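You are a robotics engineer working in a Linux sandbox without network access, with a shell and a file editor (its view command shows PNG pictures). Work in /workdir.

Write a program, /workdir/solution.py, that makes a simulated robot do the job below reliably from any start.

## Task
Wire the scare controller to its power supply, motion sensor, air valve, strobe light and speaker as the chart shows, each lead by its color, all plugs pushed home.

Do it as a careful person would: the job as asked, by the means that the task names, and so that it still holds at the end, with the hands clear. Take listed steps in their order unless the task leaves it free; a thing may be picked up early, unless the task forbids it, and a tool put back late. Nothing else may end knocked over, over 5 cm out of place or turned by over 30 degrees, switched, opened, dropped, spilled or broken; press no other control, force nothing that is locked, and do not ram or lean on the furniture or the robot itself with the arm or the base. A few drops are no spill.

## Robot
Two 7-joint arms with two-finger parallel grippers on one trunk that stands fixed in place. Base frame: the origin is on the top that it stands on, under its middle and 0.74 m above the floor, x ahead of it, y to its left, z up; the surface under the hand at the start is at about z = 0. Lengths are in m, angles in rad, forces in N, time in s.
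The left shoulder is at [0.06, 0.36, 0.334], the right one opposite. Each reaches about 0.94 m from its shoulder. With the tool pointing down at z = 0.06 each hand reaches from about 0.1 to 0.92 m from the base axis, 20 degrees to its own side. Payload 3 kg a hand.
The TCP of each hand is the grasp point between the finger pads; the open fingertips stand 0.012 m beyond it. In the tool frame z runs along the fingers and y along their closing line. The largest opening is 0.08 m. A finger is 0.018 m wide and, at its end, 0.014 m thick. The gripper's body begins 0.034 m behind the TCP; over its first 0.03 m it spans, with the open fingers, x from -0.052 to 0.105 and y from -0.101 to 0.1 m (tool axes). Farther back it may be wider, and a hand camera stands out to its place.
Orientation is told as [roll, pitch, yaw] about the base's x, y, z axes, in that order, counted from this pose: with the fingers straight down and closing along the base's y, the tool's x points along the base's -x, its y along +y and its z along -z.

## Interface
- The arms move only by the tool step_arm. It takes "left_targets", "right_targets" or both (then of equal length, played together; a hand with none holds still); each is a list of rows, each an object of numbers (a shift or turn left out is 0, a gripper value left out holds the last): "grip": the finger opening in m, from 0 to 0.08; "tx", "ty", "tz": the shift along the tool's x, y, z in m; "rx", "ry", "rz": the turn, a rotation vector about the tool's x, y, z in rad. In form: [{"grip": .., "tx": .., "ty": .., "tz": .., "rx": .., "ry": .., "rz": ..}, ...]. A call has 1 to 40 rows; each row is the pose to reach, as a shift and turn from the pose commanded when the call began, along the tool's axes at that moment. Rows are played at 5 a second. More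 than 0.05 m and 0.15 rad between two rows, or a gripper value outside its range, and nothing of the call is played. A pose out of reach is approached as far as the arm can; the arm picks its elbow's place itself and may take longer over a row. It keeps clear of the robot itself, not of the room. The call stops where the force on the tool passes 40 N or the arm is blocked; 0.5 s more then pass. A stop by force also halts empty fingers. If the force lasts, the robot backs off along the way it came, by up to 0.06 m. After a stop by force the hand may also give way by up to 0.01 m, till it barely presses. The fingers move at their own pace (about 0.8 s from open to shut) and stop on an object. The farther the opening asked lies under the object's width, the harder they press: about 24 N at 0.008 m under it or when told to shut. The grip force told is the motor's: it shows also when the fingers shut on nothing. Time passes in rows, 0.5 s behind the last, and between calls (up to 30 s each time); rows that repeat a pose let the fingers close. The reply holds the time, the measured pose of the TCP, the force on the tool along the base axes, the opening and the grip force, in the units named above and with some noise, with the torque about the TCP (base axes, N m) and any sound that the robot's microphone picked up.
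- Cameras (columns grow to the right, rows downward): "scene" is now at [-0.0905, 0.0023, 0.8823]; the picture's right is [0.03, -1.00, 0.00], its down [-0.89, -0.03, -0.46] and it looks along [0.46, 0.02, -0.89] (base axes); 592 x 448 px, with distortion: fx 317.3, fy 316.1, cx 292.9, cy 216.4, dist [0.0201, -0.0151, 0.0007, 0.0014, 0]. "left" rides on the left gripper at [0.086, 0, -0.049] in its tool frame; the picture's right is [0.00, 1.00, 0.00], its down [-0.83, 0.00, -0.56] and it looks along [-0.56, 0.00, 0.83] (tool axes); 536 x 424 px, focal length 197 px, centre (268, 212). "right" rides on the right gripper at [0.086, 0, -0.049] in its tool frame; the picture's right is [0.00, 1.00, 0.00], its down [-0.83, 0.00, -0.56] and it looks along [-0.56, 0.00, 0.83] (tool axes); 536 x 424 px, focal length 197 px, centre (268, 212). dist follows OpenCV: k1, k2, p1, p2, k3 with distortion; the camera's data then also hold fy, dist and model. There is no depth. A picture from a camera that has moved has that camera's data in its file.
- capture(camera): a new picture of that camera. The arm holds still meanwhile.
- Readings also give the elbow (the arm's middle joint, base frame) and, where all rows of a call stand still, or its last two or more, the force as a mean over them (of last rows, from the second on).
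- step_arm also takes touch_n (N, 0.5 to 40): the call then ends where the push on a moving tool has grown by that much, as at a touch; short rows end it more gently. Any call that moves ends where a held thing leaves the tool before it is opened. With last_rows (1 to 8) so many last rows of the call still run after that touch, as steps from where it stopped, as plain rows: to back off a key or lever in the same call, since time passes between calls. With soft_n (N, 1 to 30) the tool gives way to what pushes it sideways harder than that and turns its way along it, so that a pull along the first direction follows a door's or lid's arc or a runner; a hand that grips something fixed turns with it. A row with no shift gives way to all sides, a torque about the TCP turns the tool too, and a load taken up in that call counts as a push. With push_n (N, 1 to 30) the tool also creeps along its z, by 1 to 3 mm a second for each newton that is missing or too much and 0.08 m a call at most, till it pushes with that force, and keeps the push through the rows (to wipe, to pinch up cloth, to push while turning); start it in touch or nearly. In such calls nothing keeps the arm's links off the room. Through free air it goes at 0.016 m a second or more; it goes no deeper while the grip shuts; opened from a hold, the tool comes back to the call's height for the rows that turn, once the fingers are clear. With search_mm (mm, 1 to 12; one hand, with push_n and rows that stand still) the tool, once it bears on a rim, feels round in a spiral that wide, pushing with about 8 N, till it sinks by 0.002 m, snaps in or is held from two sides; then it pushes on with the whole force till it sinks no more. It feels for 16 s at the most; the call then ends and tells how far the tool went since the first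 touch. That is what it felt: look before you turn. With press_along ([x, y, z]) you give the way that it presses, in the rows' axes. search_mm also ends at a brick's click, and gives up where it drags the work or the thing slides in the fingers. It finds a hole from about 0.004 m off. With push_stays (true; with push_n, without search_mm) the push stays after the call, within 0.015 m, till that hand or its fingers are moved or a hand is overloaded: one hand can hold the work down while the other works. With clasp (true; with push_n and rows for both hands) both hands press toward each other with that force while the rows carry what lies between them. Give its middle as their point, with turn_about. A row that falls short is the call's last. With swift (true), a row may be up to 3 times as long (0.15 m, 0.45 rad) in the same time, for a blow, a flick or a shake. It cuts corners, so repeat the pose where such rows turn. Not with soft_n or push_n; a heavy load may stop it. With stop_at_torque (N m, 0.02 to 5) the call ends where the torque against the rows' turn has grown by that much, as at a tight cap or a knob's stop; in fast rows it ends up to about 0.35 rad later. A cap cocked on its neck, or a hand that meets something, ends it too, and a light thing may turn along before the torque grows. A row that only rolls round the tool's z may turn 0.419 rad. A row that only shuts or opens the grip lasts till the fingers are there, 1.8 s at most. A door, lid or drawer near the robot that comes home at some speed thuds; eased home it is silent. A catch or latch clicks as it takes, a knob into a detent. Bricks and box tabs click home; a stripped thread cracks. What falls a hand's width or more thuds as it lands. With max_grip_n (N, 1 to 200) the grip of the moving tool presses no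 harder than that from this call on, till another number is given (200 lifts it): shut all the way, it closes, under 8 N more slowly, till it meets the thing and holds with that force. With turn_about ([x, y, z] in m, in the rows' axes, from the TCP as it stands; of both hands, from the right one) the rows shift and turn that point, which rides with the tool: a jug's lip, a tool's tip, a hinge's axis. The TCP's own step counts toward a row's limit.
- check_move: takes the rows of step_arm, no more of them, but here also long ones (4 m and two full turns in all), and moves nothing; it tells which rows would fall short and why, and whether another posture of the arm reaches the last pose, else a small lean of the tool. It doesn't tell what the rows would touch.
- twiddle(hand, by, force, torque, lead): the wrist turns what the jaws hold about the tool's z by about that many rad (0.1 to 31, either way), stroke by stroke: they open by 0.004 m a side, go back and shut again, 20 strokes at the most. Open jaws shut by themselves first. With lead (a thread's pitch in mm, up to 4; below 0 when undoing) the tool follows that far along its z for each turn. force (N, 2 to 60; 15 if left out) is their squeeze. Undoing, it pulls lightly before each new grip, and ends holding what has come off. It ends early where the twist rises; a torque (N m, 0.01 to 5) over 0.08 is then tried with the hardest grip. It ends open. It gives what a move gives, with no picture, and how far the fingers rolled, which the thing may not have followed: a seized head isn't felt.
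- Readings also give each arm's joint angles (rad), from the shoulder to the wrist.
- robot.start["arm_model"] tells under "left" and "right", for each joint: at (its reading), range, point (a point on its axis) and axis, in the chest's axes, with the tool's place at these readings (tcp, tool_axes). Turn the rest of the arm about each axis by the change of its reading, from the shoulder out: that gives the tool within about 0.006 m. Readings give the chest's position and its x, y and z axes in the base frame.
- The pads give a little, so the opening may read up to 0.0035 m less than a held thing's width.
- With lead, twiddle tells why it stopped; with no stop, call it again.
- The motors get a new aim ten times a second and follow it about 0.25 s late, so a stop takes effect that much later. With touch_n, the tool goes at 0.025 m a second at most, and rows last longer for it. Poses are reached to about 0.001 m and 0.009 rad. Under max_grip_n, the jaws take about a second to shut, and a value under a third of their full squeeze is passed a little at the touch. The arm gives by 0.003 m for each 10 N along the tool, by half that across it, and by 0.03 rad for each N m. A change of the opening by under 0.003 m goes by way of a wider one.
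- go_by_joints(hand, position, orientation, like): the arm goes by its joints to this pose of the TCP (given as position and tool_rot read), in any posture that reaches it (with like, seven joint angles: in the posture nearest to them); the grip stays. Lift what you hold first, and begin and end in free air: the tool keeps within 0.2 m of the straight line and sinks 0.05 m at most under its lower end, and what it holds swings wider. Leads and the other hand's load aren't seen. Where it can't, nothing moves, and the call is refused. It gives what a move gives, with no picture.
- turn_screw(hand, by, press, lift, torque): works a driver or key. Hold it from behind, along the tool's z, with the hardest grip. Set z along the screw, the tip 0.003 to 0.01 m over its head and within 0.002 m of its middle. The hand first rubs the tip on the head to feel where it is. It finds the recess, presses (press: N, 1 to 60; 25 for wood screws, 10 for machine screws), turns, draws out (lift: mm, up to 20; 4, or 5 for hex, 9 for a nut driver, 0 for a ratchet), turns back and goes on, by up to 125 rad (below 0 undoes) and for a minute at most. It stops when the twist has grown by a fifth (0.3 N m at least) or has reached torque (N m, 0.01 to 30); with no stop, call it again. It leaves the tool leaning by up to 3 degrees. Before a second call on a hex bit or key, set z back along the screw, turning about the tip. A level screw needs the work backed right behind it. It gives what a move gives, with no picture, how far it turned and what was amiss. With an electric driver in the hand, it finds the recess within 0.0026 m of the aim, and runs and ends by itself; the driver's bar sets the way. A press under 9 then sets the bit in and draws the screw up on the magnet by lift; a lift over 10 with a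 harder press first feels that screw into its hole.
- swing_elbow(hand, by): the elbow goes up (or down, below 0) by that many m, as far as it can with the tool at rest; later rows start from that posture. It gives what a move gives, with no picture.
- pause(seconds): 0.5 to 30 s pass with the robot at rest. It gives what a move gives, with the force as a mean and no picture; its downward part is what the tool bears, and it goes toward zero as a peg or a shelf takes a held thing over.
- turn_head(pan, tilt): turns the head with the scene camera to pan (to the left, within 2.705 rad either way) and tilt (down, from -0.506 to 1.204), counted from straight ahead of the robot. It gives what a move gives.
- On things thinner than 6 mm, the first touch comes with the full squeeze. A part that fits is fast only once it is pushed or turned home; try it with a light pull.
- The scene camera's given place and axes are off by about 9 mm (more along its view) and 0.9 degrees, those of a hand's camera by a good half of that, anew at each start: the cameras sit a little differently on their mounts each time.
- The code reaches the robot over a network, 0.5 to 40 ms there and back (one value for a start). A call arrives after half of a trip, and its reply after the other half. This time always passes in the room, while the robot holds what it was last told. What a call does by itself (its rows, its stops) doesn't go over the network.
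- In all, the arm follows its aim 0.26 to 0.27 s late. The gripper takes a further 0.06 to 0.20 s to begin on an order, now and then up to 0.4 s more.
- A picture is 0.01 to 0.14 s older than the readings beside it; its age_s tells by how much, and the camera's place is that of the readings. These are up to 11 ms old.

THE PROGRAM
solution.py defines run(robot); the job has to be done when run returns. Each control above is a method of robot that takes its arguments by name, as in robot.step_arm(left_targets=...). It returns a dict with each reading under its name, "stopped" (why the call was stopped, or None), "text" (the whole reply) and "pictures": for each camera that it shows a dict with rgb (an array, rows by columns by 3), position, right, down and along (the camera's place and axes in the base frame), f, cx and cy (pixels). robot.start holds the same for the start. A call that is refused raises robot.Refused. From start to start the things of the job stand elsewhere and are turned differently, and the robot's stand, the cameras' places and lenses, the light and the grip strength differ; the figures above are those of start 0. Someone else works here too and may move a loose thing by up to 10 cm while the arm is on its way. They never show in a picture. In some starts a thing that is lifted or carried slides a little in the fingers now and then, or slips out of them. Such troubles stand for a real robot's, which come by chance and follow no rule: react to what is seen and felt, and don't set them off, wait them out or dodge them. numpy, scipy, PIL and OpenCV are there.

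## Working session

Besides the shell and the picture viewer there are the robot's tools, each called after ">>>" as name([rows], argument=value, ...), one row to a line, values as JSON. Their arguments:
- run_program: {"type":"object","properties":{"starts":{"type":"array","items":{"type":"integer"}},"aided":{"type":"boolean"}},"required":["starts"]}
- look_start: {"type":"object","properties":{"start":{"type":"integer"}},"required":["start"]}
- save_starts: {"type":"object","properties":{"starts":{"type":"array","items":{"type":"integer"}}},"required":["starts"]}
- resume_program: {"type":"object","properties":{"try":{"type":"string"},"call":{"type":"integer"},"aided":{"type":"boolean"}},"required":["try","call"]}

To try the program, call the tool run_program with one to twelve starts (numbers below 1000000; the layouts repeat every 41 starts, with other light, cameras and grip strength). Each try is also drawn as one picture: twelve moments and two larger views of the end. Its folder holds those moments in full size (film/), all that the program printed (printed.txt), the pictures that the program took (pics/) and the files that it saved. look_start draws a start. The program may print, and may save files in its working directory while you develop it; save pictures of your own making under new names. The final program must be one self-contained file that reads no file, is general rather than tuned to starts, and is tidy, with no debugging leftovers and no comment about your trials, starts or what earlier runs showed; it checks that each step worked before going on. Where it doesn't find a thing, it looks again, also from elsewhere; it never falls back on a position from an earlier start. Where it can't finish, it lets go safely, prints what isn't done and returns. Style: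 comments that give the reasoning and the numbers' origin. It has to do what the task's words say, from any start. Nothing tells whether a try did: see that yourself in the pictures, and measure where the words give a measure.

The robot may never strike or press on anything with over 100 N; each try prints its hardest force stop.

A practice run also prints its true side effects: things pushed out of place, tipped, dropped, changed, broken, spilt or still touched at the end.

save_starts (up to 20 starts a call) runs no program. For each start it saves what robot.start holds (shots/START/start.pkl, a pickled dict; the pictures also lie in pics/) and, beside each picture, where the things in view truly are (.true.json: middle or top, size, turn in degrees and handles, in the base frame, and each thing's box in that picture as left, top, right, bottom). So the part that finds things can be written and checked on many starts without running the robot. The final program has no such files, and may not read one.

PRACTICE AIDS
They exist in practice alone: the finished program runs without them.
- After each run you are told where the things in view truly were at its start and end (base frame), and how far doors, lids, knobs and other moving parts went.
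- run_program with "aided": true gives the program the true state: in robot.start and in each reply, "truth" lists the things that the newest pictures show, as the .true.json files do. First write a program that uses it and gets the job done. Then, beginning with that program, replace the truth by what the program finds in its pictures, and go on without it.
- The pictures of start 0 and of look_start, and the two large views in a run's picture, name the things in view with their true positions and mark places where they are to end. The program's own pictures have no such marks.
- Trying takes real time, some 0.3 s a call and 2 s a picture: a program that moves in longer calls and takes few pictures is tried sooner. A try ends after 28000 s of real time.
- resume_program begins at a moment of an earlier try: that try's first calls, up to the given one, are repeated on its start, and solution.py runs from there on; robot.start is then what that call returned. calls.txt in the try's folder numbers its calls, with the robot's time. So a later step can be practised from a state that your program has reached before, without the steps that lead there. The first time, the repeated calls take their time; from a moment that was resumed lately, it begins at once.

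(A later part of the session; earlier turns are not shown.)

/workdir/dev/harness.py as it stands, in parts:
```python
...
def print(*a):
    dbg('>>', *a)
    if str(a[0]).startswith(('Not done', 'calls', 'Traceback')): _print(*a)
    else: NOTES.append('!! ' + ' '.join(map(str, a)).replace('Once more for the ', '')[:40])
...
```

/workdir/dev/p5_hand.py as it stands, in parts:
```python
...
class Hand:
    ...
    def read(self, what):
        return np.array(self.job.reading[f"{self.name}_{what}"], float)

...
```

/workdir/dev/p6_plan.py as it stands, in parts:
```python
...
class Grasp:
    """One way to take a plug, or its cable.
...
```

>>> run_program(starts=[1,2,4,6,7,8,9,10,11,12,24,57], aided=true)

```text
start 1: the program ran to its end; ended at 898 s after 485 calls; force stops 0; side effects: none; picture: runs/018_start1/film.png
truly, at the start (base frame, m): yellow lead middle [0.345, 0.088, 0.004]; yellow plug middle [0.327, 0.326, 0.007], turned 3.0 degrees; yellow plug middle [0.365, -0.151, 0.007], turned -180.0 degrees; black lead middle [0.225, -0.068, 0.004]; black plug middle [0.351, 0.12, 0.007], turned -47.0 degrees; black plug middle [0.18, -0.296, 0.007], turned 174.0 degrees; green lead middle [0.228, 0.125, 0.003]; green plug middle [0.186, 0.397, 0.007], turned 9.0 degrees; green plug middle [0.267, -0.147, 0.007], turned -172.0 degrees; blue lead middle [0.381, -0.111, 0.003]; blue plug middle [0.395, 0.126, 0.007], turned 176.0 degrees; blue plug middle [0.366, -0.348, 0.007], turned -3.0 degrees; red lead middle [0.345, -0.029, 0.003]; red plug middle [0.372, 0.207, 0.007], turned 0.0 degrees; red plug middle [0.318, -0.264, 0.007], turned -7.0 degrees; wiring chart middle [0.677, 0.109, 0.133], turned -94.0 degrees
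truly, at the end (base frame, m): yellow lead middle [0.328, 0.219, 0.018]; yellow plug middle [0.438, 0.215, 0.042], turned 90.0 degrees; yellow plug middle [0.438, 0.133, 0.042], turned 103.0 degrees; black lead middle [0.322, 0.199, 0.019]; black plug middle [0.436, 0.315, 0.042], turned -80.0 degrees; black plug middle [0.436, 0.089, 0.042], turned -51.0 degrees; green lead middle [0.33, -0.14, 0.017]; green plug middle [0.438, 0.045, 0.042], turned -49.0 degrees; green plug middle [0.438, -0.325, 0.042], turned -106.0 degrees; blue lead middle [0.336, -0.077, 0.016]; blue plug middle [0.436, 0.001, 0.042], turned 49.0 degrees; blue plug middle [0.436, -0.218, 0.042], turned -100.0 degrees; red lead middle [0.335, -0.047, 0.016]; red plug middle [0.436, -0.043, 0.042], turned -121.0 degrees; red plug middle [0.436, -0.125, 0.042], turned -140.0 degrees
blue 8 along l move; blue 8 across l in; blue 5 along l move; blue 5 across r in; red 7 across l in; red 6 along r move; red 6 across r in; yellow 1 across r in; yellow 2 cable r move; yellow 2 cable r move; yellow 2 across r in; black 3 along l move; !! black lead: stopped in row 6 (left hand); black 3 across l in; black 0 across r in; green 9 across l in; green 4 across r in; !! All ten plugs sit where the chart shows 
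calls 485 checks 16 real s 995 clock 897.5 elbow -0.3648

start 2: the program ran to its end; ended at 931 s after 505 calls; force stops 0; side effects: none; picture: runs/018_start2/film.png
truly, at the start (base frame, m): yellow lead middle [0.343, 0.059, 0.003]; yellow plug middle [0.327, 0.297, 0.007], turned 12.0 degrees; yellow plug middle [0.352, -0.181, 0.007], turned 4.0 degrees; black lead middle [0.27, -0.158, 0.003]; black plug middle [0.212, 0.073, 0.007], turned -155.0 degrees; black plug middle [0.326, -0.389, 0.007], turned -166.0 degrees; green lead middle [0.231, 0.004, 0.003]; green plug middle [0.197, 0.276, 0.007], turned 7.0 degrees; green plug middle [0.263, -0.269, 0.007], turned -173.0 degrees; blue lead middle [0.386, -0.035, 0.003]; blue plug middle [0.39, 0.202, 0.007], turned 179.0 degrees; blue plug middle [0.382, -0.273, 0.007], turned -1.0 degrees; red lead middle [0.315, -0.011, 0.003]; red plug middle [0.31, 0.226, 0.007], turned -175.0 degrees; red plug middle [0.309, -0.249, 0.007], turned -1.0 degrees; wiring chart middle [0.667, -0.064, 0.133], turned -89.0 degrees
truly, at the end (base frame, m): yellow lead middle [0.342, 0.116, 0.02]; yellow plug middle [0.438, 0.215, 0.042], turned 92.0 degrees; yellow plug middle [0.438, 0.133, 0.042], turned -95.0 degrees; black lead middle [0.322, 0.19, 0.02]; black plug middle [0.436, 0.315, 0.042], turned -89.0 degrees; black plug middle [0.436, 0.089, 0.042], turned -93.0 degrees; green lead middle [0.329, -0.141, 0.018]; green plug middle [0.438, 0.045, 0.042], turned -87.0 degrees; green plug middle [0.438, -0.325, 0.042], turned -96.0 degrees; blue lead middle [0.337, -0.074, 0.018]; blue plug middle [0.436, 0.001, 0.042], turned -66.0 degrees; blue plug middle [0.436, -0.218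, 0.042], turned 171.0 degrees; red lead middle [0.314, -0.071, 0.017]; red plug middle [0.436, -0.043, 0.042], turned -91.0 degrees; red plug middle [0.436, -0.125, 0.042], turned -90.0 degrees
blue 8 along l move; blue 8 across l in; blue 5 along r move; blue 5 across r in; yellow 1 across r in; yellow 2 across l in; black 0 across r in; black 3 across l in; red 7 across l move; red 7 across l in; red 6 cable r move; doubt [3]; absent 3; red 6 across r in; green 9 across l in; green 4 across r in; black 3 reversed r move; black 3 across l in; !! All ten plugs sit where the chart shows 
calls 505 checks 16 real s 1002 clock 931.1 elbow -0.4174

start 4: the program ran to its end; ended at 1016 s after 554 calls; force stops 2, the hardest at 40 N; side effects: none; picture: runs/018_start4/film.png
truly, at the start (base frame, m): yellow lead middle [0.352, 0.103, 0.003]; yellow plug middle [0.354, 0.343, 0.007], turned -5.0 degrees; yellow plug middle [0.361, -0.137, 0.007], turned 6.0 degrees; black lead middle [0.287, -0.07, 0.004]; black plug middle [0.231, 0.161, 0.007], turned 6.0 degrees; black plug middle [0.347, -0.299, 0.007], turned -170.0 degrees; green lead middle [0.297, 0.161, 0.003]; green plug middle [0.346, 0.431, 0.007], turned -18.0 degrees; green plug middle [0.25, -0.107, 0.007], turned 179.0 degrees; blue lead middle [0.412, -0.059, 0.003]; blue plug middle [0.392, 0.178, 0.007], turned -176.0 degrees; blue plug middle [0.43, -0.296, 0.007], turned 5.0 degrees; red lead middle [0.304, 0.017, 0.005]; red plug middle [0.296, 0.254, 0.008], turned -63.0 degrees; red plug middle [0.296, -0.22, 0.007], turned -179.0 degrees; wiring chart middle [0.68, 0.055, 0.133], turned -91.0 degrees
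truly, at the end (base frame, m): yellow lead middle [0.338, 0.17, 0.017]; yellow plug middle [0.438, 0.265, 0.042], turned 7.0 degrees; yellow plug middle [0.438, 0.183, 0.042], turned 91.0 degrees; black lead middle [0.352, 0.21, 0.033]; black plug middle [0.436, 0.365, 0.042], turned 89.0 degrees; black plug middle [0.436, 0.139, 0.042], turned 138.0 degrees; green lead middle [0.356, -0.066, 0.016]; green plug middle [0.438, 0.095, 0.042], turned -89.0 degrees; green plug middle [0.438, -0.275, 0.042], turned -101.0 degrees; blue lead middle [0.346, -0.016, 0.019]; blue plug middle [0.436, 0.051, 0.042], turned -68.0 degrees; blue plug middle [0.436, -0.168, 0.042], turned 46.0 degrees; red lead middle [0.359, 0.008, 0.022]; red plug middle [0.436, 0.007, 0.042], turned 101.0 degrees; red plug middle [0.436, -0.075, 0.042], turned 96.0 degrees
blue 5 along r move; blue 5 across r in; blue 8 along l move; !! blue lead: the fingers shut to 0.0000 m; blue 8 along l move; !! blue lead: the fingers shut to 0.0001 m; blue 8 along l move; !! blue lead: the fingers shut to 0.0000 m; blue 8 along l move; !! blue lead: the fingers shut to 0.0000 m; yellow 1 along r move; yellow 1 across r in; yellow 2 cable r move; !! yellow lead: the fingers shut to 0.0122 ; yellow 2 cable r move; yellow 2 across l in; black 3 across l in; black 0 across r in; green 9 across l in; green 4 along r move; green 4 across r in; red 7 across l in; red 6 across r in; blue 8 cable r move; blue 8 across l in; !! All ten plugs sit where the chart shows 
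calls 554 checks 20 real s 1242 clock 1016.0 elbow -0.3656

start 6: the program ran to its end; ended at 985 s after 534 calls; force stops 1, the hardest at 40 N; side effects: none; picture: runs/018_start6/film.png
truly, at the start (base frame, m): yellow lead middle [0.394, 0.039, 0.003]; yellow plug middle [0.428, 0.276, 0.007], turned 176.0 degrees; yellow plug middle [0.364, -0.199, 0.007], turned -3.0 degrees; black lead middle [0.208, -0.009, 0.003]; black plug middle [0.184, 0.227, 0.007], turned 6.0 degrees; black plug middle [0.23, -0.246, 0.007], turned -175.0 degrees; green lead middle [0.303, 0.112, 0.003]; green plug middle [0.342, 0.385, 0.007], turned -8.0 degrees; green plug middle [0.262, -0.16, 0.007], turned 171.0 degrees; blue lead middle [0.391, -0.036, 0.004]; blue plug middle [0.395, 0.201, 0.007], turned -2.0 degrees; blue plug middle [0.382, -0.273, 0.007], turned 178.0 degrees; red lead middle [0.346, -0.162, 0.003]; red plug middle [0.311, 0.073, 0.007], turned 9.0 degrees; red plug middle [0.38, -0.398, 0.007], turned 9.0 degrees; wiring chart middle [0.673, 0.031, 0.133], turned -91.0 degrees
truly, at the end (base frame, m): yellow lead middle [0.378, 0.111, 0.018]; yellow plug middle [0.438, 0.215, 0.042], turned 89.0 degrees; yellow plug middle [0.438, 0.133, 0.042], turned -90.0 degrees; black lead middle [0.345, 0.164, 0.018]; black plug middle [0.436, 0.315, 0.042], turned -85.0 degrees; black plug middle [0.436, 0.089, 0.042], turned -110.0 degrees; green lead middle [0.346, -0.129, 0.025]; green plug middle [0.438, 0.045, 0.042], turned -123.0 degrees; green plug middle [0.438, -0.325, 0.042], turned 90.0 degrees; blue lead middle [0.395, -0.054, 0.024]; blue plug middle [0.436, 0.001, 0.042], turned 90.0 degrees; blue plug middle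 [0.436, -0.218, 0.042], turned 87.0 degrees; red lead middle [0.317, -0.112, 0.019]; red plug middle [0.436, -0.043, 0.042], turned -85.0 degrees; red plug middle [0.436, -0.125, 0.042], turned 82.0 degrees
yellow 1 along r move; yellow 1 across r in; yellow 2 along l move; yellow 2 across l in; blue 8 along l move; blue 8 across l in; red 6 across r in; red 7 along l move; red 7 across l in; !! red lead: another lead hangs over the pl; red 7 cable l move; !! red lead: the arm can't make that move; red 7 across l in; green 4 across r in; green 9 across l in; blue 5 along r move; !! blue lead: a finger landed on something; black 0 across r in; black 3 across l in; no step; blue 5 along r move; blue 5 across r in; !! All ten plugs sit where the chart shows 
calls 534 checks 18 real s 1085 clock 985.5 elbow -0.3953

start 7: the program ran to its end; ended at 849 s after 450 calls; force stops 0; side effects: none; picture: runs/018_start7/film.png
truly, at the start (base frame, m): yellow lead middle [0.372, 0.002, 0.003]; yellow plug middle [0.393, 0.241, 0.007], turned 174.0 degrees; yellow plug middle [0.349, -0.237, 0.007], turned -5.0 degrees; black lead middle [0.241, -0.093, 0.003]; black plug middle [0.23, 0.145, 0.007], turned 3.0 degrees; black plug middle [0.251, -0.33, 0.007], turned -178.0 degrees; green lead middle [0.28, 0.077, 0.003]; green plug middle [0.296, 0.351, 0.007], turned -3.0 degrees; green plug middle [0.263, -0.197, 0.007], turned 176.0 degrees; blue lead middle [0.382, -0.117, 0.003]; blue plug middle [0.397, 0.12, 0.007], turned 176.0 degrees; blue plug middle [0.366, -0.355, 0.007], turned -4.0 degrees; red lead middle [0.296, -0.133, 0.003]; red plug middle [0.301, 0.104, 0.007], turned -6.0 degrees; red plug middle [0.304, -0.371, 0.007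], turned 3.0 degrees; short spider leg middle [0.443, 0.457, 0.055], turned 0.0 degrees
truly, at the end (base frame, m): yellow lead middle [0.344, 0.113, 0.02]; yellow plug middle [0.438, 0.215, 0.042], turned -100.0 degrees; yellow plug middle [0.438, 0.133, 0.042], turned 96.0 degrees; black lead middle [0.321, 0.201, 0.019]; black plug middle [0.436, 0.315, 0.042], turned -93.0 degrees; black plug middle [0.436, 0.089, 0.042], turned 88.0 degrees; green lead middle [0.329, -0.14, 0.018]; green plug middle [0.438, 0.045, 0.042], turned 99.0 degrees; green plug middle [0.438, -0.325, 0.042], turned -101.0 degrees; blue lead middle [0.344, -0.069, 0.018]; blue plug middle [0.436, 0.001, 0.042], turned 91.0 degrees; blue plug middle [0.436, -0.218, 0.042], turned -90.0 degrees; red lead middle [0.331, -0.045, 0.017]; red plug middle [0.436, -0.043, 0.042], turned 102.0 degrees; red plug middle [0.436, -0.125, 0.042], turned -133.0 degrees
blue 8 along l move; blue 8 across l in; blue 5 along r move; blue 5 along r move; blue 5 across r in; yellow 1 along r move; yellow 1 across r in; yellow 2 across l in; red 7 across l in; red 6 across r in; green 9 across l in; green 4 across r in; black 0 across r in; black 3 across l in; !! All ten plugs sit where the chart shows 
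calls 450 checks 14 real s 884 clock 849.3 elbow -0.4069

start 8: the program ran to its end; ended at 1111 s after 614 calls; force stops 2, the hardest at 40 N; side effects: none; picture: runs/018_start8/film.png
truly, at the start (base frame, m): yellow lead middle [0.376, 0.028, 0.003]; yellow plug middle [0.408, 0.266, 0.007], turned 172.0 degrees; yellow plug middle [0.344, -0.21, 0.007], turned -8.0 degrees; black lead middle [0.223, -0.112, 0.003]; black plug middle [0.186, 0.123, 0.007], turned 9.0 degrees; black plug middle [0.258, -0.347, 0.007], turned -172.0 degrees; green lead middle [0.275, 0.034, 0.003]; green plug middle [0.3, 0.304, 0.007], turned -179.0 degrees; green plug middle [0.273, -0.232, 0.007], turned -159.0 degrees; blue lead middle [0.378, -0.063, 0.003]; blue plug middle [0.414, 0.171, 0.007], turned 171.0 degrees; blue plug middle [0.341, -0.298, 0.007], turned -9.0 degrees; red lead middle [0.302, -0.082, 0.003]; red plug middle [0.283, 0.153, 0.008], turned -104.0 degrees; red plug middle [0.298, -0.319, 0.007], turned -179.0 degrees; wiring chart middle [0.682, -0.037, 0.133], turned -91.0 degrees
truly, at the end (base frame, m): yellow lead middle [0.338, 0.123, 0.018]; yellow plug middle [0.438, 0.215, 0.042], turned -63.0 degrees; yellow plug middle [0.438, 0.133, 0.042], turned 93.0 degrees; black lead middle [0.322, 0.2, 0.018]; black plug middle [0.436, 0.315, 0.042], turned -15.0 degrees; black plug middle [0.436, 0.089, 0.042], turned 72.0 degrees; green lead middle [0.329, -0.137, 0.018]; green plug middle [0.438, 0.045, 0.042], turned 81.0 degrees; green plug middle [0.438, -0.325, 0.042], turned 90.0 degrees; blue lead middle [0.343, -0.068, 0.017]; blue plug middle [0.436, 0.001, 0.042], turned -18.0 degrees; blue plug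 middle [0.436, -0.218, 0.041], turned -173.0 degrees; red lead middle [0.313, -0.095, 0.019]; red plug middle [0.436, -0.043, 0.042], turned -66.0 degrees; red plug middle [0.436, -0.125, 0.042], turned -64.0 degrees
blue 8 across l in; blue 5 along r move; !! blue lead: the fingers shut to 0.0001 m; blue 5 along r move; !! blue lead: stopped in row 2 (right hand); blue 5 along r move; blue 5 across r in; yellow 1 along r move; yellow 1 across r in; yellow 2 across l in; green 9 across l in; green 4 cable r move; !! green lead: a finger landed on something; green 4 cable l move; !! green lead: a finger landed on something; green 4 cable l move; !! green lead: a finger landed on something; green 4 cable l move; !! green lead: a finger landed on something; red 7 across l in; red 6 cable l move; red 6 cable l move; red 6 along r move; red 6 across r in; black 0 across r in; black 3 across l in; green 4 cable r move; green 4 cable r move; green 4 across r in; !! All ten plugs sit where the chart shows 
calls 614 checks 23 real s 1178 clock 1110.5 elbow -0.3788

start 9: the program ran to its end; ended at 1118 s after 588 calls; force stops 0; side effects: none; picture: runs/018_start9/film.png
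truly, at the start (base frame, m): yellow lead middle [0.325, -0.048, 0.004]; yellow plug middle [0.324, 0.191, 0.007], turned -2.0 degrees; yellow plug middle [0.318, -0.287, 0.007], turned 173.0 degrees; black lead middle [0.228, -0.108, 0.003]; black plug middle [0.24, 0.13, 0.007], turned -3.0 degrees; black plug middle [0.215, -0.345, 0.007], turned 177.0 degrees; green lead middle [0.302, 0.01, 0.003]; green plug middle [0.312, 0.284, 0.007], turned -2.0 degrees; green plug middle [0.289, -0.265, 0.007], turned 178.0 degrees; blue lead middle [0.385, -0.054, 0.003]; blue plug middle [0.412, 0.182, 0.007], turned 173.0 degrees; blue plug middle [0.357, -0.29, 0.007], turned -6.0 degrees; red lead middle [0.331, -0.154, 0.004]; red plug middle [0.29, 0.08, 0.007], turned -1.0 degrees; red plug middle [0.356, -0.39, 0.007], turned 7.0 degrees; wiring chart middle [0.671, -0.09, 0.133], turned -92.0 degrees
truly, at the end (base frame, m): yellow lead middle [0.312, 0.116, 0.017]; yellow plug middle [0.438, 0.165, 0.042], turned -60.0 degrees; yellow plug middle [0.438, 0.083, 0.042], turned 92.0 degrees; black lead middle [0.321, 0.151, 0.022]; black plug middle [0.436, 0.265, 0.042], turned -154.0 degrees; black plug middle [0.436, 0.039, 0.042], turned 104.0 degrees; green lead middle [0.329, -0.188, 0.021]; green plug middle [0.438, -0.005, 0.042], turned 89.0 degrees; green plug middle [0.438, -0.375, 0.042], turned 90.0 degrees; blue lead middle [0.323, -0.144, 0.018]; blue plug middle [0.436, -0.049, 0.042], turned -21.0 degrees; blue plug middle [0.436, -0.268, 0.042], turned 139.0 degrees; red lead middle [0.312, -0.133, 0.02]; red plug middle [0.436, -0.093, 0.042], turned -86.0 degrees; red plug middle [0.436, -0.175, 0.042], turned -138.0 degrees
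blue 8 along l move; blue 8 across l in; blue 5 along r move; cannot rise; blue 5 across r in; red 7 along l move; red 7 across l in; red 6 across r in; yellow 1 across r in; yellow 2 cable l move; !! yellow lead: it snagged on something; yellow 2 cable r move; yellow 2 along r move; yellow 2 across r in; green 9 cable r move; green 9 across l in; green 4 along r move; green 4 across r in; black 3 along l move; black 3 across l in; black 0 cable l move; black 0 across r in; !! All ten plugs sit where the chart shows 
calls 588 checks 20 real s 1234 clock 1117.6 elbow -0.3981

start 10: the program ran to its end; ended at 1079 s after 574 calls; force stops 0; side effects: none; picture: runs/018_start10/film.png
truly, at the start (base frame, m): yellow lead middle [0.355, 0.191, 0.003]; yellow plug middle [0.346, 0.431, 0.007], turned -178.0 degrees; yellow plug middle [0.364, -0.049, 0.007], turned 2.0 degrees; black lead middle [0.251, 0.08, 0.003]; black plug middle [0.299, 0.309, 0.007], turned -21.0 degrees; black plug middle [0.221, -0.151, 0.007], turned -173.0 degrees; green lead middle [0.305, 0.148, 0.003]; green plug middle [0.265, 0.42, 0.007], turned 8.0 degrees; green plug middle [0.342, -0.125, 0.007], turned -172.0 degrees; blue lead middle [0.393, -0.039, 0.003]; blue plug middle [0.401, 0.199, 0.007], turned 178.0 degrees; blue plug middle [0.384, -0.276, 0.007], turned -2.0 degrees; red lead middle [0.269, -0.018, 0.004]; red plug middle [0.232, 0.217, 0.007], turned 6.0 degrees; red plug middle [0.299, -0.253, 0.007], turned -172.0 degrees; wiring chart middle [0.676, 0.039, 0.133], turned -91.0 degrees
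truly, at the end (base frame, m): yellow lead middle [0.364, 0.159, 0.022]; yellow plug middle [0.438, 0.265, 0.042], turned -44.0 degrees; yellow plug middle [0.438, 0.183, 0.042], turned -101.0 degrees; black lead middle [0.366, 0.2, 0.028]; black plug middle [0.436, 0.365, 0.042], turned 70.0 degrees; black plug middle [0.436, 0.139, 0.042], turned 87.0 degrees; green lead middle [0.347, -0.08, 0.019]; green plug middle [0.438, 0.095, 0.042], turned -81.0 degrees; green plug middle [0.438, -0.275, 0.042], turned 90.0 degrees; blue lead middle [0.33, -0.041, 0.018]; blue plug middle [0.436, 0.052, 0.042], turned -92.0 degrees; blue plug middle [0.436, -0.168, 0.042], turned 165.0 degrees; red lead middle [0.392, 0.011, 0.041]; red plug middle [0.435, 0.007, 0.041], turned -139.0 degrees; red plug middle [0.436, -0.075, 0.042], turned 90.0 degrees
Not done: the red plug for socket 7 from the left has not been pressed home.
blue 8 along l move; blue 8 across l in; blue 5 along r move; blue 5 across r in; yellow 2 along r move; yellow 1 along r move; yellow 1 across r in; yellow 2 across l in; no top view; green 4 across r in; green 9 cable l move; green 9 across l in; black 0 across r in; black 3 across l in; red 6 along r move; !! red lead: the arm can't make that move; red 6 cable r move; red 6 across r in; doubt [5]; red 7 along l move; red 7 across l in; !! Looking again: a finger landed on someth; !! Looking again: a finger landed on someth; !! Looking again: a finger landed on someth
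calls 574 checks 18 real s 1211 clock 1078.9 elbow -0.3854

start 11: the program ran to its end; ended at 1031 s after 548 calls; force stops 1, the hardest at 40 N; side effects: none; picture: runs/018_start11/film.png
truly, at the start (base frame, m): yellow lead middle [0.332, 0.08, 0.003]; yellow plug middle [0.299, 0.318, 0.007], turned -173.0 degrees; yellow plug middle [0.364, -0.158, 0.007], turned 8.0 degrees; black lead middle [0.255, -0.169, 0.004]; black plug middle [0.155, 0.043, 0.007], turned 36.0 degrees; black plug middle [0.314, -0.398, 0.007], turned -168.0 degrees; green lead middle [0.223, 0.077, 0.003]; green plug middle [0.192, 0.35, 0.007], turned 6.0 degrees; green plug middle [0.252, -0.196, 0.007], turned -171.0 degrees; blue lead middle [0.383, -0.044, 0.003]; blue plug middle [0.387, 0.194, 0.007], turned 179.0 degrees; blue plug middle [0.377, -0.281, 0.007], turned -1.0 degrees; red lead middle [0.401, -0.194, 0.003]; red plug middle [0.418, 0.043, 0.007], turned -4.0 degrees; red plug middle [0.383, -0.431, 0.007], turned -4.0 degrees; short spider leg middle [0.443, 0.457, 0.055], turned 0.0 degrees
truly, at the end (base frame, m): yellow lead middle [0.342, 0.116, 0.017]; yellow plug middle [0.438, 0.215, 0.042], turned -75.0 degrees; yellow plug middle [0.438, 0.133, 0.042], turned 113.0 degrees; black lead middle [0.321, 0.198, 0.02]; black plug middle [0.436, 0.315, 0.042], turned 82.0 degrees; black plug middle [0.436, 0.089, 0.042], turned 132.0 degrees; green lead middle [0.33, -0.141, 0.016]; green plug middle [0.438, 0.045, 0.042], turned 60.0 degrees; green plug middle [0.438, -0.325, 0.042], turned -137.0 degrees; blue lead middle [0.343, -0.067, 0.018]; blue plug middle [0.436, 0.001, 0.042], turned -47.0 degrees; blue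 plug middle [0.436, -0.218, 0.042], turned -108.0 degrees; red lead middle [0.349, 0.033, 0.011]; red plug middle [0.424, 0.239, 0.007], turned -32.0 degrees; red plug middle [0.436, -0.125, 0.042], turned 129.0 degrees
Not done: the red plug for socket 7 from the left is not plugged in.
red 7 along r move; red 7 across l in; red 6 along r move; !! red lead: the fingers shut to 0.0000 m; red 6 along r move; !! red lead: the fingers shut to 0.0001 m; red 6 along r move; !! red lead: the fingers shut to 0.0000 m; red 6 along r move; !! red lead: the fingers shut to 0.0002 m; blue 8 along l move; blue 8 across l in; blue 5 along r move; blue 5 across r in; yellow 1 across r in; yellow 2 along l move; yellow 2 across l in; black 3 across l in; black 0 across r in; !! black lead: stopped in row 1 (right hand; black 0 across r in; green 9 across l in; green 4 across r in; no step; no step; no step; no step; no step; no step
calls 548 checks 18 real s 1032 clock 1031.3 elbow -0.4253

start 12: the program ran to its end; ended at 919 s after 486 calls; force stops 0; side effects: none; picture: runs/018_start12/film.png
truly, at the start (base frame, m): yellow lead middle [0.392, -0.018, 0.003]; yellow plug middle [0.41, 0.221, 0.007], turned -1.0 degrees; yellow plug middle [0.37, -0.257, 0.007], turned -4.0 degrees; black lead middle [0.25, -0.188, 0.003]; black plug middle [0.226, 0.048, 0.007], turned 6.0 degrees; black plug middle [0.272, -0.425, 0.007], turned -175.0 degrees; green lead middle [0.368, 0.074, 0.003]; green plug middle [0.407, 0.346, 0.007], turned -8.0 degrees; green plug middle [0.326, -0.198, 0.007], turned 171.0 degrees; blue lead middle [0.411, -0.102, 0.003]; blue plug middle [0.425, 0.135, 0.007], turned 179.0 degrees; blue plug middle [0.398, -0.34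, 0.007], turned 2.0 degrees; red lead middle [0.316, -0.039, 0.003]; red plug middle [0.319, 0.199, 0.007], turned -1.0 degrees; red plug middle [0.312, -0.276, 0.007], turned 0.0 degrees; wiring chart middle [0.677, -0.107, 0.133], turned -90.0 degrees
truly, at the end (base frame, m): yellow lead middle [0.356, 0.118, 0.016]; yellow plug middle [0.438, 0.215, 0.042], turned -68.0 degrees; yellow plug middle [0.438, 0.133, 0.042], turned -92.0 degrees; black lead middle [0.322, 0.199, 0.018]; black plug middle [0.436, 0.315, 0.042], turned -78.0 degrees; black plug middle [0.436, 0.089, 0.042], turned -104.0 degrees; green lead middle [0.349, -0.123, 0.013]; green plug middle [0.438, 0.045, 0.042], turned -90.0 degrees; green plug middle [0.438, -0.325, 0.042], turned -146.0 degrees; blue lead middle [0.343, -0.068, 0.019]; blue plug middle [0.436, 0.001, 0.042], turned 40.0 degrees; blue plug middle [0.436, -0.218, 0.042], turned -136.0 degrees; red lead middle [0.311, -0.079, 0.02]; red plug middle [0.436, -0.044, 0.042], turned -43.0 degrees; red plug middle [0.436, -0.125, 0.042], turned -105.0 degrees
blue 8 along l move; blue 8 across l in; blue 5 along l move; blue 5 along l move; blue 5 across l in; yellow 1 along r move; yellow 1 across r in; yellow 2 along l move; yellow 2 across l in; green 9 across l in; green 4 along r move; green 4 across r in; red 7 across l in; red 6 across r in; black 0 across r in; black 3 across l in; !! All ten plugs sit where the chart shows 
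calls 486 checks 16 real s 993 clock 919.1 elbow -0.3648

start 24: the program ran to its end; ended at 1024 s after 562 calls; force stops 0; side effects: none; picture: runs/018_start24/film.png
truly, at the start (base frame, m): yellow lead middle [0.394, 0.082, 0.003]; yellow plug middle [0.426, 0.32, 0.007], turned 172.0 degrees; yellow plug middle [0.362, -0.156, 0.007], turned -7.0 degrees; black lead middle [0.197, 0.01, 0.003]; black plug middle [0.227, 0.246, 0.007], turned -7.0 degrees; black plug middle [0.165, -0.225, 0.007], turned 172.0 degrees; green lead middle [0.289, 0.078, 0.003]; green plug middle [0.332, 0.349, 0.007], turned -7.0 degrees; green plug middle [0.244, -0.194, 0.007], turned 170.0 degrees; blue lead middle [0.42, -0.092, 0.003]; blue plug middle [0.424, 0.146, 0.007], turned -2.0 degrees; blue plug middle [0.424, -0.33, 0.007], turned 2.0 degrees; red lead middle [0.285, -0.07, 0.003]; red plug middle [0.338, 0.161, 0.007], turned -20.0 degrees; red plug middle [0.249, -0.305, 0.007], turned -7.0 degrees; wiring chart middle [0.673, 0.016, 0.133], turned -91.0 degrees
truly, at the end (base frame, m): yellow lead middle [0.317, 0.149, 0.027]; yellow plug middle [0.438, 0.215, 0.042], turned -82.0 degrees; yellow plug middle [0.438, 0.133, 0.042], turned -111.0 degrees; black lead middle [0.322, 0.191, 0.024]; black plug middle [0.436, 0.315, 0.042], turned -80.0 degrees; black plug middle [0.436, 0.089, 0.041], turned -178.0 degrees; green lead middle [0.333, -0.129, 0.02]; green plug middle [0.438, 0.045, 0.042], turned -72.0 degrees; green plug middle [0.438, -0.325, 0.042], turned -165.0 degrees; blue lead middle [0.322, -0.104, 0.016]; blue plug middle [0.436, 0.001, 0.042], turned 29.0 degrees; blue plug middle [0.436, -0.218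, 0.042], turned -129.0 degrees; red lead middle [0.313, -0.086, 0.016]; red plug middle [0.436, -0.043, 0.042], turned -43.0 degrees; red plug middle [0.436, -0.125, 0.042], turned 124.0 degrees
yellow 1 along r move; yellow 1 across r in; yellow 2 across l in; black 3 across l in; black 0 along r move; black 0 across r in; blue 8 along l move; blue 8 across l in; blue 5 cable l move; blue 5 across l in; red 7 cable l move; red 7 across l in; red 6 cable l move; !! red lead: it snagged on something; red 6 cable r move; !! red lead: it snagged on something; red 6 across r in; !! red lead: it snagged on something; red 6 cable l move; red 6 across r in; green 4 across r in; green 9 across l in; !! All ten plugs sit where the chart shows 
calls 562 checks 19 real s 1073 clock 1023.6 elbow -0.3656

start 57: the program ran to its end; ended at 1184 s after 643 calls; force stops 1, the hardest at 40 N; side effects: none; picture: runs/018_start57/film.png
truly, at the start (base frame, m): yellow lead middle [0.37, -0.059, 0.003]; yellow plug middle [0.331, 0.177, 0.007], turned -170.0 degrees; yellow plug middle [0.422, -0.292, 0.007], turned 10.0 degrees; black lead middle [0.298, -0.273, 0.003]; black plug middle [0.26, -0.039, 0.007], turned -165.0 degrees; black plug middle [0.318, -0.509, 0.007], turned -176.0 degrees; green lead middle [0.289, -0.005, 0.003]; green plug middle [0.241, 0.265, 0.007], turned 10.0 degrees; green plug middle [0.334, -0.277, 0.007], turned -171.0 degrees; blue lead middle [0.372, -0.169, 0.004]; blue plug middle [0.372, 0.067, 0.007], turned 3.0 degrees; blue plug middle [0.376, -0.406, 0.007], turned -180.0 degrees; red lead middle [0.244, -0.138, 0.003]; red plug middle [0.232, 0.099, 0.007], turned 3.0 degrees; red plug middle [0.254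, -0.376, 0.007], turned 3.0 degrees; wiring chart middle [0.673, -0.093, 0.133], turned -88.0 degrees
truly, at the end (base frame, m): yellow lead middle [0.319, 0.046, 0.015]; yellow plug middle [0.438, 0.115, 0.042], turned -69.0 degrees; yellow plug middle [0.438, 0.033, 0.042], turned -135.0 degrees; black lead middle [0.321, 0.099, 0.02]; black plug middle [0.436, 0.215, 0.042], turned 121.0 degrees; black plug middle [0.436, -0.011, 0.042], turned 175.0 degrees; green lead middle [0.342, -0.237, 0.02]; green plug middle [0.438, -0.055, 0.042], turned 85.0 degrees; green plug middle [0.438, -0.425, 0.042], turned 102.0 degrees; blue lead middle [0.324, -0.207, 0.017]; blue plug middle [0.436, -0.099, 0.042], turned 89.0 degrees; blue plug middle [0.436, -0.318, 0.042], turned 90.0 degrees; red lead middle [0.311, -0.193, 0.021]; red plug middle [0.436, -0.143, 0.042], turned 82.0 degrees; red plug middle [0.436, -0.225, 0.042], turned -94.0 degrees
yellow 1 across r in; yellow 2 along l move; !! yellow lead: the fingers shut to 0.0000 ; yellow 2 cable r move; yellow 2 across r in; !! yellow lead: another lead hangs over the; yellow 2 across r in; blue 8 along l move; !! blue lead: the fingers shut to 0.0020 m; blue 8 along l move; blue 8 across l in; blue 5 across r in; black 0 across r in; black 3 across l in; green 4 across r in; green 9 along l move; green 9 across l move; green 9 across r in; !! green lead: the arm can't make that move; cannot rise; green 9 reversed l move; green 9 reversed l move; green 9 reversed l move; green 9 across r in; no top view; red 7 along l move; red 7 across l in; red 6 cable l move; red 6 across l in; !! All ten plugs sit where the chart shows 
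calls 643 checks 23 real s 1220 clock 1184.2 elbow -0.4546
```

```bash
cd /workdir/runs; grep -n "^==\|^>>" 018_start11/log.txt | head -12; awk '/== step .* red 6/{c++} c==1' 018_start11/log.txt | cut -c1-260 | head -40
```

```text
48:== step 49.3 red 7 along r move 3.05
73:== step 93.2 red 7 across l in 0.65
111:== step 150.8 red 6 along r move 2.15
122:>> Once more for the red lead: the fingers shut to 0.0000 m
133:== step 175.2 red 6 along r move 2.71
144:>> Once more for the red lead: the fingers shut to 0.0001 m
155:== step 199.4 red 6 along r move 3.23
166:>> Once more for the red lead: the fingers shut to 0.0000 m
177:== step 223.8 red 6 along r move 3.72
188:>> Once more for the red lead: the fingers shut to 0.0002 m
203:== step 253.4 blue 8 along l move 1.54
230:== step 288.7 blue 8 across l in 0.42
== step 150.8 red 6 along r move 2.15
Grasp(hand=<<run_path>.Hand object at 0x7feb623aead0>, kind='along', turn=np.float64(-1.222097103065001), lean=0.4, opening=0.04, low=0.0015, aside=0.0, cost=np.float64(0.7216756039716341)) -0.000533978410092395 0.0
    #87 r t=155.8 [0.4192, 0.2276, 0.1123] [0.003, -0.4, 0.0] F [0.2, -0.3, 0.4] w 0.04    
    #88 picture 24 right
aim 1 [0.4261 0.2276 0.0077] [69.4088  0.2366] m0.91 c0.00 ERR [0.6 0.1 0.7] tilt 90/90 yaw -20.0
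    #89 r t=157.3 [0.4206, 0.2275, 0.0533] [0.004, -0.4, -0.009] F [0.2, 0.1, -0.1] w 0.04    
    #90 picture 25 right
aim 2 [0.4258 0.2275 0.008 ] [68.7871 -1.0635] m0.90 c0.00 ERR [0.4 0.4 1. ] tilt 90/91 yaw -20.0
    #91 r t=158.2 [0.4201, 0.2273, 0.0385] [-0.005, -0.4, -0.023] F [-0.6, 0.7, -0.2] w 0.04    
    #92 r t=160.8 [0.4202, 0.2279, 0.0225] [0.004, -0.4, -0.026] F [0.2, 0.0, -0.1] w 0.04 {'touch_n': 3.0} stopped in row 10 (right hand): the force on the tool changed by as much as was asked; the commanded pose now   
    #93 r t=161.9 [0.4193, 0.2283, 0.027] [0.004, -0.4, -0.026] F [-2.6, -2.7, 8.7] w 0.0    
>> Once more for the red lead: the fingers shut to 0.0000 m
    #94 r t=163.7 [0.4201, 0.228, 0.2152] [0.004, -0.398, -0.026] F [0.0, 0.1, 0.0] w 0.0    
    #95 r t=165.6 [0.4211, 0.1755, 0.2203] [0.0, 0.593, 0.002] F [-1.1, 0.2, -0.3] w 0.0    J [0.55, 0.693, 0.405, 1.407, 0.206, 1.463, 0.853]
    #96 r t=166.8 [0.4205, 0.1744, 0.22] [0.0, 0.595, -0.004] F [0.4, -0.2, -0.4] w 0.0796    
    #97 picture 26 right
    #98 r t=169.6 [0.4217, -0.1753, 0.2196] [0.0, 0.593, -0.004] F [-0.2, -0.2, -0.5] w 0.0796    
    #99 picture 27 right
option red 6 [0.4277 0.23   0.007 ] 68 m0.83 c0.00 pinned None False (2.8, 'along', 'right', array([ 0.2671,  0.2001,  0.0197, -0.0005,  0.4   ,  0.    ]))
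    #100 r t=175.2 [0.4935, 0.2313, 0.1402] [0.003, 0.298, 0.007] F [-0.1, 0.1, -0.1] w 0.0796    
    #101 picture 28 right
option red 6 [0.4273 0.2301 0.0071] 69 m0.86 c0.00 pinned None False (2.71, 'along', 'right', array([ 0.2699,  0.2001,  0.0209, -0.0005,  0.4   ,  0.    ]))
```

```bash
cd /workdir/runs; for r in 4 8 57 11 6; do echo "--- $r"; grep -B14 "fingers shut to 0.00[02]" 018_start$r/log.txt | grep -E "^Grasp|^aim 2|w 0.00|touch_n" | sed -e 's/<solution.Hand object at 0x[0-9a-f]*>//; s/np.float64//g' | cut -c1-200; done
```

```text
--- 4
Grasp(hand=<<run_path>.Hand object at 0x7f3180869d30>, kind='along', turn=(1.1635637572898052), lean=0.4, opening=0.04, low=0.0015, aside=0.0, cost=(0.7760697366835638)) -0.00031393327828066475 0.0
aim 2 [ 0.4274 -0.2276  0.0082] [-65.9122  -0.3269] m0.85 c0.00 ERR [0.7 0.1 1.2] tilt 90/90 yaw -158.0
    #87 l t=148.9 [0.4213, -0.2272, 0.023] [0.002, -0.401, 0.013] F [-0.4, 0.1, 1.0] w 0.04 {'touch_n': 3.0} stopped in row 11 (left hand): the force on the tool changed by as much as was asked; the c
Grasp(hand=<<run_path>.Hand object at 0x7f3180869d30>, kind='along', turn=(1.133268068753634), lean=0.4, opening=0.04, low=0.0015, aside=0.0, cost=(0.8037018535552207)) -0.00031393327828066475 0.0
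aim 2 [ 0.4264 -0.2306  0.009 ] [-64.1588   0.6018] m0.87 c0.00 ERR [0.7 0.1 1. ] tilt 90/89 yaw -155.0
    #103 l t=174.0 [0.4218, -0.2317, 0.0231] [0.004, -0.398, 0.012] F [0.6, 0.4, 0.3] w 0.0401 {'touch_n': 3.0} stopped in row 10 (left hand): the force on the tool changed by as much as was asked; th
    #104 l t=175.2 [0.4209, -0.2332, 0.0285] [-0.009, -0.4, 0.016] F [-3.6, 0.4, 9.7] w 0.0001    
Grasp(hand=<<run_path>.Hand object at 0x7f3180869d30>, kind='along', turn=(1.1340359585028799), lean=0.4, opening=0.04, low=0.0015, aside=0.003, cost=(0.8930061728561204)) -0.00031393327828066475 0.0
aim 2 [ 0.4267 -0.2365  0.0089] [-64.0393   0.2811] m0.86 c0.00 ERR [0.8 0.4 0.9] tilt 90/90 yaw -155.0
    #119 l t=198.6 [0.4191, -0.2365, 0.0211] [0.004, -0.405, 0.016] F [-0.6, 0.1, 0.9] w 0.0398 {'touch_n': 3.0} stopped in row 11 (left hand): the force on the tool changed by as much as was asked; t
Grasp(hand=<<run_path>.Hand object at 0x7f3180869d30>, kind='along', turn=(1.161058806477284), lean=0.4, opening=0.04, low=0.0015, aside=0.0, cost=(0.7783685886736922)) -0.00031393327828066475 0.0
aim 2 [ 0.4277 -0.2377  0.008 ] [-66.0137   0.4947] m0.85 c0.00 ERR [0.9 0.4 1. ] tilt 90/90 yaw -157.0
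    #135 l t=222.8 [0.4214, -0.2377, 0.0232] [0.004, -0.4, 0.005] F [0.7, 0.5, 1.5] w 0.04 {'touch_n': 3.0} stopped in row 10 (left hand): the force on the tool changed by as much as was asked; the co
--- 8
Grasp(hand=<<run_path>.Hand object at 0x7f7210e3aad0>, kind='along', turn=(-0.9985872274348615), lean=0.25, opening=0.04, low=0.0015, aside=0.0, cost=0.8500000000000001) -0.00012586661157332202 0.0
aim 2 [0.4079 0.1378 0.0076] [57.6048  2.5099] m0.93 c0.00 ERR [-0.2 -0.   0.6] tilt 90/87 yaw -34.0
    #72 r t=117.3 [0.4037, 0.1369, 0.0218] [0.0, -0.25, 0.01] F [-0.1, -0.2, -0.2] w 0.0403 {'touch_n': 3.0}   
    #73 r t=118.5 [0.4033, 0.138, 0.0254] [0.004, -0.251, 0.004] F [0.1, 0.3, 0.2] w 0.0001  stopped in row 1 (right hand): the force on the tool passed its limit at 40 N (the readings are from after 
--- 57
Grasp(hand=<<run_path>.Hand object at 0x7f37f27b9d30>, kind='along', turn=(1.1255414298282884), lean=0.33, opening=0.04, low=0.0015, aside=0.0, cost=(0.7966879390351007)) -0.0009815891792772646 0.0
aim 2 [ 0.4138 -0.2564  0.008 ] [-65.0469   0.9314] m0.91 c0.00 ERR [-0.8  0.1  1. ] tilt 90/89 yaw -154.0
    #68 l t=106.1 [0.408, -0.2571, 0.0211] [-0.004, -0.323, -0.007] F [0.1, 0.1, 1.5] w 0.0401 {'touch_n': 3.0} stopped in row 10 (left hand): the force on the tool changed by as much as was asked; th
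Grasp(hand=<<run_path>.Hand object at 0x7f37f27b9d30>, kind='along', turn=(1.1377150346780518), lean=0.09, opening=0.04, low=0.0015, aside=0.0, cost=(0.7376696080368164)) -0.0009815891792772646 0.0
aim 2 [ 0.3587 -0.2889  0.0067] [-66.4619  -1.1328] m0.92 c0.00 ERR [ 0.2  0.7 -0.3] tilt 90/91 yaw 23.0
    #158 l t=278.2 [0.3573, -0.2864, 0.0222] [0.0, -0.087, -0.019] F [0.7, 1.2, 0.6] w 0.0399 {'touch_n': 3.0} stopped in row 11 (left hand): the force on the tool changed by as much as was asked; the
    #159 l t=279.3 [0.3563, -0.2873, 0.0266] [0.003, -0.087, -0.02] F [0.6, 0.4, 1.5] w 0.002  stopped in row 1 (left hand): the force on the tool passed its limit at 40 N (the readings are from after
--- 11
Grasp(hand=<<run_path>.Hand object at 0x7feb623aead0>, kind='along', turn=(-1.222097103065001), lean=0.4, opening=0.04, low=0.0015, aside=0.0, cost=(0.7216756039716341)) -0.000533978410092395 0.0
aim 2 [0.4258 0.2275 0.008 ] [68.7871 -1.0635] m0.90 c0.00 ERR [0.4 0.4 1. ] tilt 90/91 yaw -20.0
    #92 r t=160.8 [0.4202, 0.2279, 0.0225] [0.004, -0.4, -0.026] F [0.2, 0.0, -0.1] w 0.04 {'touch_n': 3.0} stopped in row 10 (right hand): the force on the tool changed by as much as was asked; the c
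Grasp(hand=<<run_path>.Hand object at 0x7feb623aead0>, kind='along', turn=(-1.2082387690108822), lean=0.4, opening=0.04, low=0.0015, aside=0.0, cost=(0.734666688741862)) -0.000533978410092395 0.0
aim 2 [0.4273 0.2303 0.0078] [68.5677 -0.5516] m0.90 c0.00 ERR [ 0.4 -0.2  0.8] tilt 90/91 yaw -20.0
    #108 r t=184.8 [0.4213, 0.2303, 0.0227] [-0.002, -0.401, -0.005] F [-0.2, -0.2, 0.1] w 0.0397 {'touch_n': 3.0} stopped in row 9 (right hand): the force on the tool changed by as much as was asked;
    #109 r t=185.9 [0.42, 0.2315, 0.0273] [-0.003, -0.401, -0.005] F [-0.3, -0.5, 1.6] w 0.0001  stopped in row 1 (right hand): the force on the tool passed its limit at 40 N (the readings are from af
Grasp(hand=<<run_path>.Hand object at 0x7feb623aead0>, kind='along', turn=(-1.1854958891141139), lean=0.4, opening=0.04, low=0.0015, aside=0.0, cost=(0.7558375649654683)) -0.000533978410092395 0.0
aim 2 [0.4276 0.2302 0.0074] [67.4434 -0.6786] m0.90 c0.00 ERR [ 0.4 -0.5  0.4] tilt 90/91 yaw -22.0
    #124 r t=209.2 [0.421, 0.2302, 0.0226] [0.002, -0.394, -0.007] F [0.1, -0.8, 0.0] w 0.0399 {'touch_n': 3.0} stopped in row 9 (right hand): the force on the tool changed by as much as was asked; th
Grasp(hand=<<run_path>.Hand object at 0x7feb623aead0>, kind='along', turn=(-1.201106219415693), lean=0.4, opening=0.04, low=0.0015, aside=0.0, cost=(0.7413264932414303)) -0.000533978410092395 0.0
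aim 2 [0.4263 0.2283 0.0082] [66.9897 -0.8772] m0.91 c0.00 ERR [-0.1  0.8  1.2] tilt 90/91 yaw -22.0
    #140 r t=234.1 [0.42, 0.2289, 0.0223] [-0.003, -0.401, -0.028] F [-1.2, -0.4, 1.6] w 0.0402 {'touch_n': 3.0} stopped in row 11 (right hand): the force on the tool changed by as much as was asked; 
    #141 r t=235.3 [0.4195, 0.2297, 0.0263] [0.0, -0.403, -0.028] F [-3.3, -2.6, 8.3] w 0.0002    
--- 6
```

```bash
cd /workdir/dev; cat > t32.py <<'E'
import re,glob,numpy as np,sys
rows=[]
for f in sorted(glob.glob('/workdir/runs/01[6789]_*/log.txt')+glob.glob('/workdir/runs/0[2-9]?_*/log.txt')):
    L=open(f).read().split('\n')
    for i,l in enumerate(L):
        if l.startswith('Grasp(') and "kind='along'" in l:
            l=l.replace('np.float64(','')
            g=lambda k:float(re.search(k+r'=(-?[\d.e-]+)',l).group(1))
            col=L[i-1].split()[3]
            out=None;z=None;yaw=None;e=None;tz=None
            for j in range(i+1,min(i+40,len(L))):
                if L[j].startswith('aim 2'):
                    m=re.findall(r'\[([^\]]*)\]',L[j]); yaw=float(m[1].split()[0]); pz=float(m[0].split()[2]); px=float(m[0].split()[0])
                if "'touch_n': 3.0" in L[j]:
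                    z=float(re.search(r'\[[^,]*, [^,]*, ([^\]]*)\]',L[j]).group(1)); 
                    k=j+1
                    while not L[k].startswith(('    #','>>')): k+=1
                    out=L[k][:40] if L[k].startswith('>>') else re.search(r'w ([\d.]+)',L[k]).group(1)+(' STOP' if 'limit' in L[k] else '')
                    break
                if L[j].startswith('>>'): out=L[j][25:60]; break
            t=g('turn'); ask=np.degrees(np.arcsin(abs(np.cos(t))))
            tip=None if z is None else z-0.012*np.cos(g('lean'))
            rows.append((round(ask),round(np.degrees(t)),g('lean'),g('aside'),col,tip and round(tip*1000,1),out,f.split('/')[3][:3]+f.split('/')[3][9:]))
for r in sorted(rows): print(*r)
E
python3 t32.py | awk '$1>=8'; python3 t32.py | awk '$1<8' | awk '{print ($7>0.011 && $7<0.035)?"ok":$0}' | sort | uniq -c
```

```text
Traceback (most recent call last):
  File "/workdir/dev/t32.py", line 24, in <module>
    for r in sorted(rows): print(*r)
             ~~~~~~^^^^^^
TypeError: '<' not supported between instances of 'float' and 'NoneType'
Traceback (most recent call last):
  File "/workdir/dev/t32.py", line 24, in <module>
    for r in sorted(rows): print(*r)
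             ~~~~~~^^^^^^
TypeError: '<' not supported between instances of 'float' and 'NoneType'
```

```bash
cd /workdir/dev; sed -i 's/sorted(rows)/sorted(rows,key=lambda r:r[:3])/' t32.py; python3 t32.py | awk '$1>=8'; python3 t32.py | awk '$1<8' | awk '{print ($7>0.011 && $7<0.035)?"ok":$0}' | sort | uniq -c
```

```text
10 100 0.25 0.0 red 11.1 0.0288 01810
20 -70 0.4 0.0 red 11.4 0.0 01811
21 -69 0.4 0.0 red 11.6 0.0001 STOP 01811
21 -69 0.4 0.0 red 11.2 0.0002 01811
22 -68 0.4 0.0 red 11.5 0.0 01811
23 67 0.4 0.0 blue 11.9 0.0 0184
23 67 0.4 0.0 blue 12.1 0.0 0184
25 65 0.09 0.0 blue 10.2 0.002 STOP 01857
25 65 0.4 0.0 blue 12.0 0.0001 0184
25 65 0.4 0.003 blue 10.0 0.0 STOP 0184
26 64 0.33 0.0 yellow 9.7 0.0 01857
32 -58 0.4 0.0 blue 7.0 0.0136 01812
33 -57 0.25 0.0 blue 10.2 0.0001 STOP 0188
34 -56 0.33 -0.003 blue 10.2 0.0295 0188
34 56 0.09 0.0 yellow 7.0 0.0131 01757
44 -46 0.09 0.0 blue 8.8 0.0131 01720
45 -45 0.25 0.0 blue 8.1 0.0131 0160
45 -45 0.33 0.0055 blue 26.0 >> Once more for the blue lead: a finger 0186
45 -45 0.33 0.0055 blue 7.2 0.0131 0186
45 -45 0.4 0.0 blue 7.6 0.0141 0170
45 -45 0.4 0.0 green 9.0 0.0127 01857
45 45 0.09 0.0 green 8.0 0.0135 0170
45 45 0.09 0.0 green 8.1 0.0133 0184
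45 45 0.09 0.0 blue 8.1 0.0132 01857
45 45 0.25 0.0 blue 8.6 0.0133 01757
45 45 0.25 0.0 red 5.6 0.0134 0189
45 45 0.33 0.0 red None lead: the arm can't make that move 01810
45 45 0.33 0.0 red 7.6 0.0132 0186
45 45 0.4 0.0 yellow 9.1 0.0152 0163
49 -41 0.4 0.0 blue 10.1 0.0121 0188
      1 3 -93 0.4 0.0 blue None  lead: the arm can't make that move 0170
     75 ok
```

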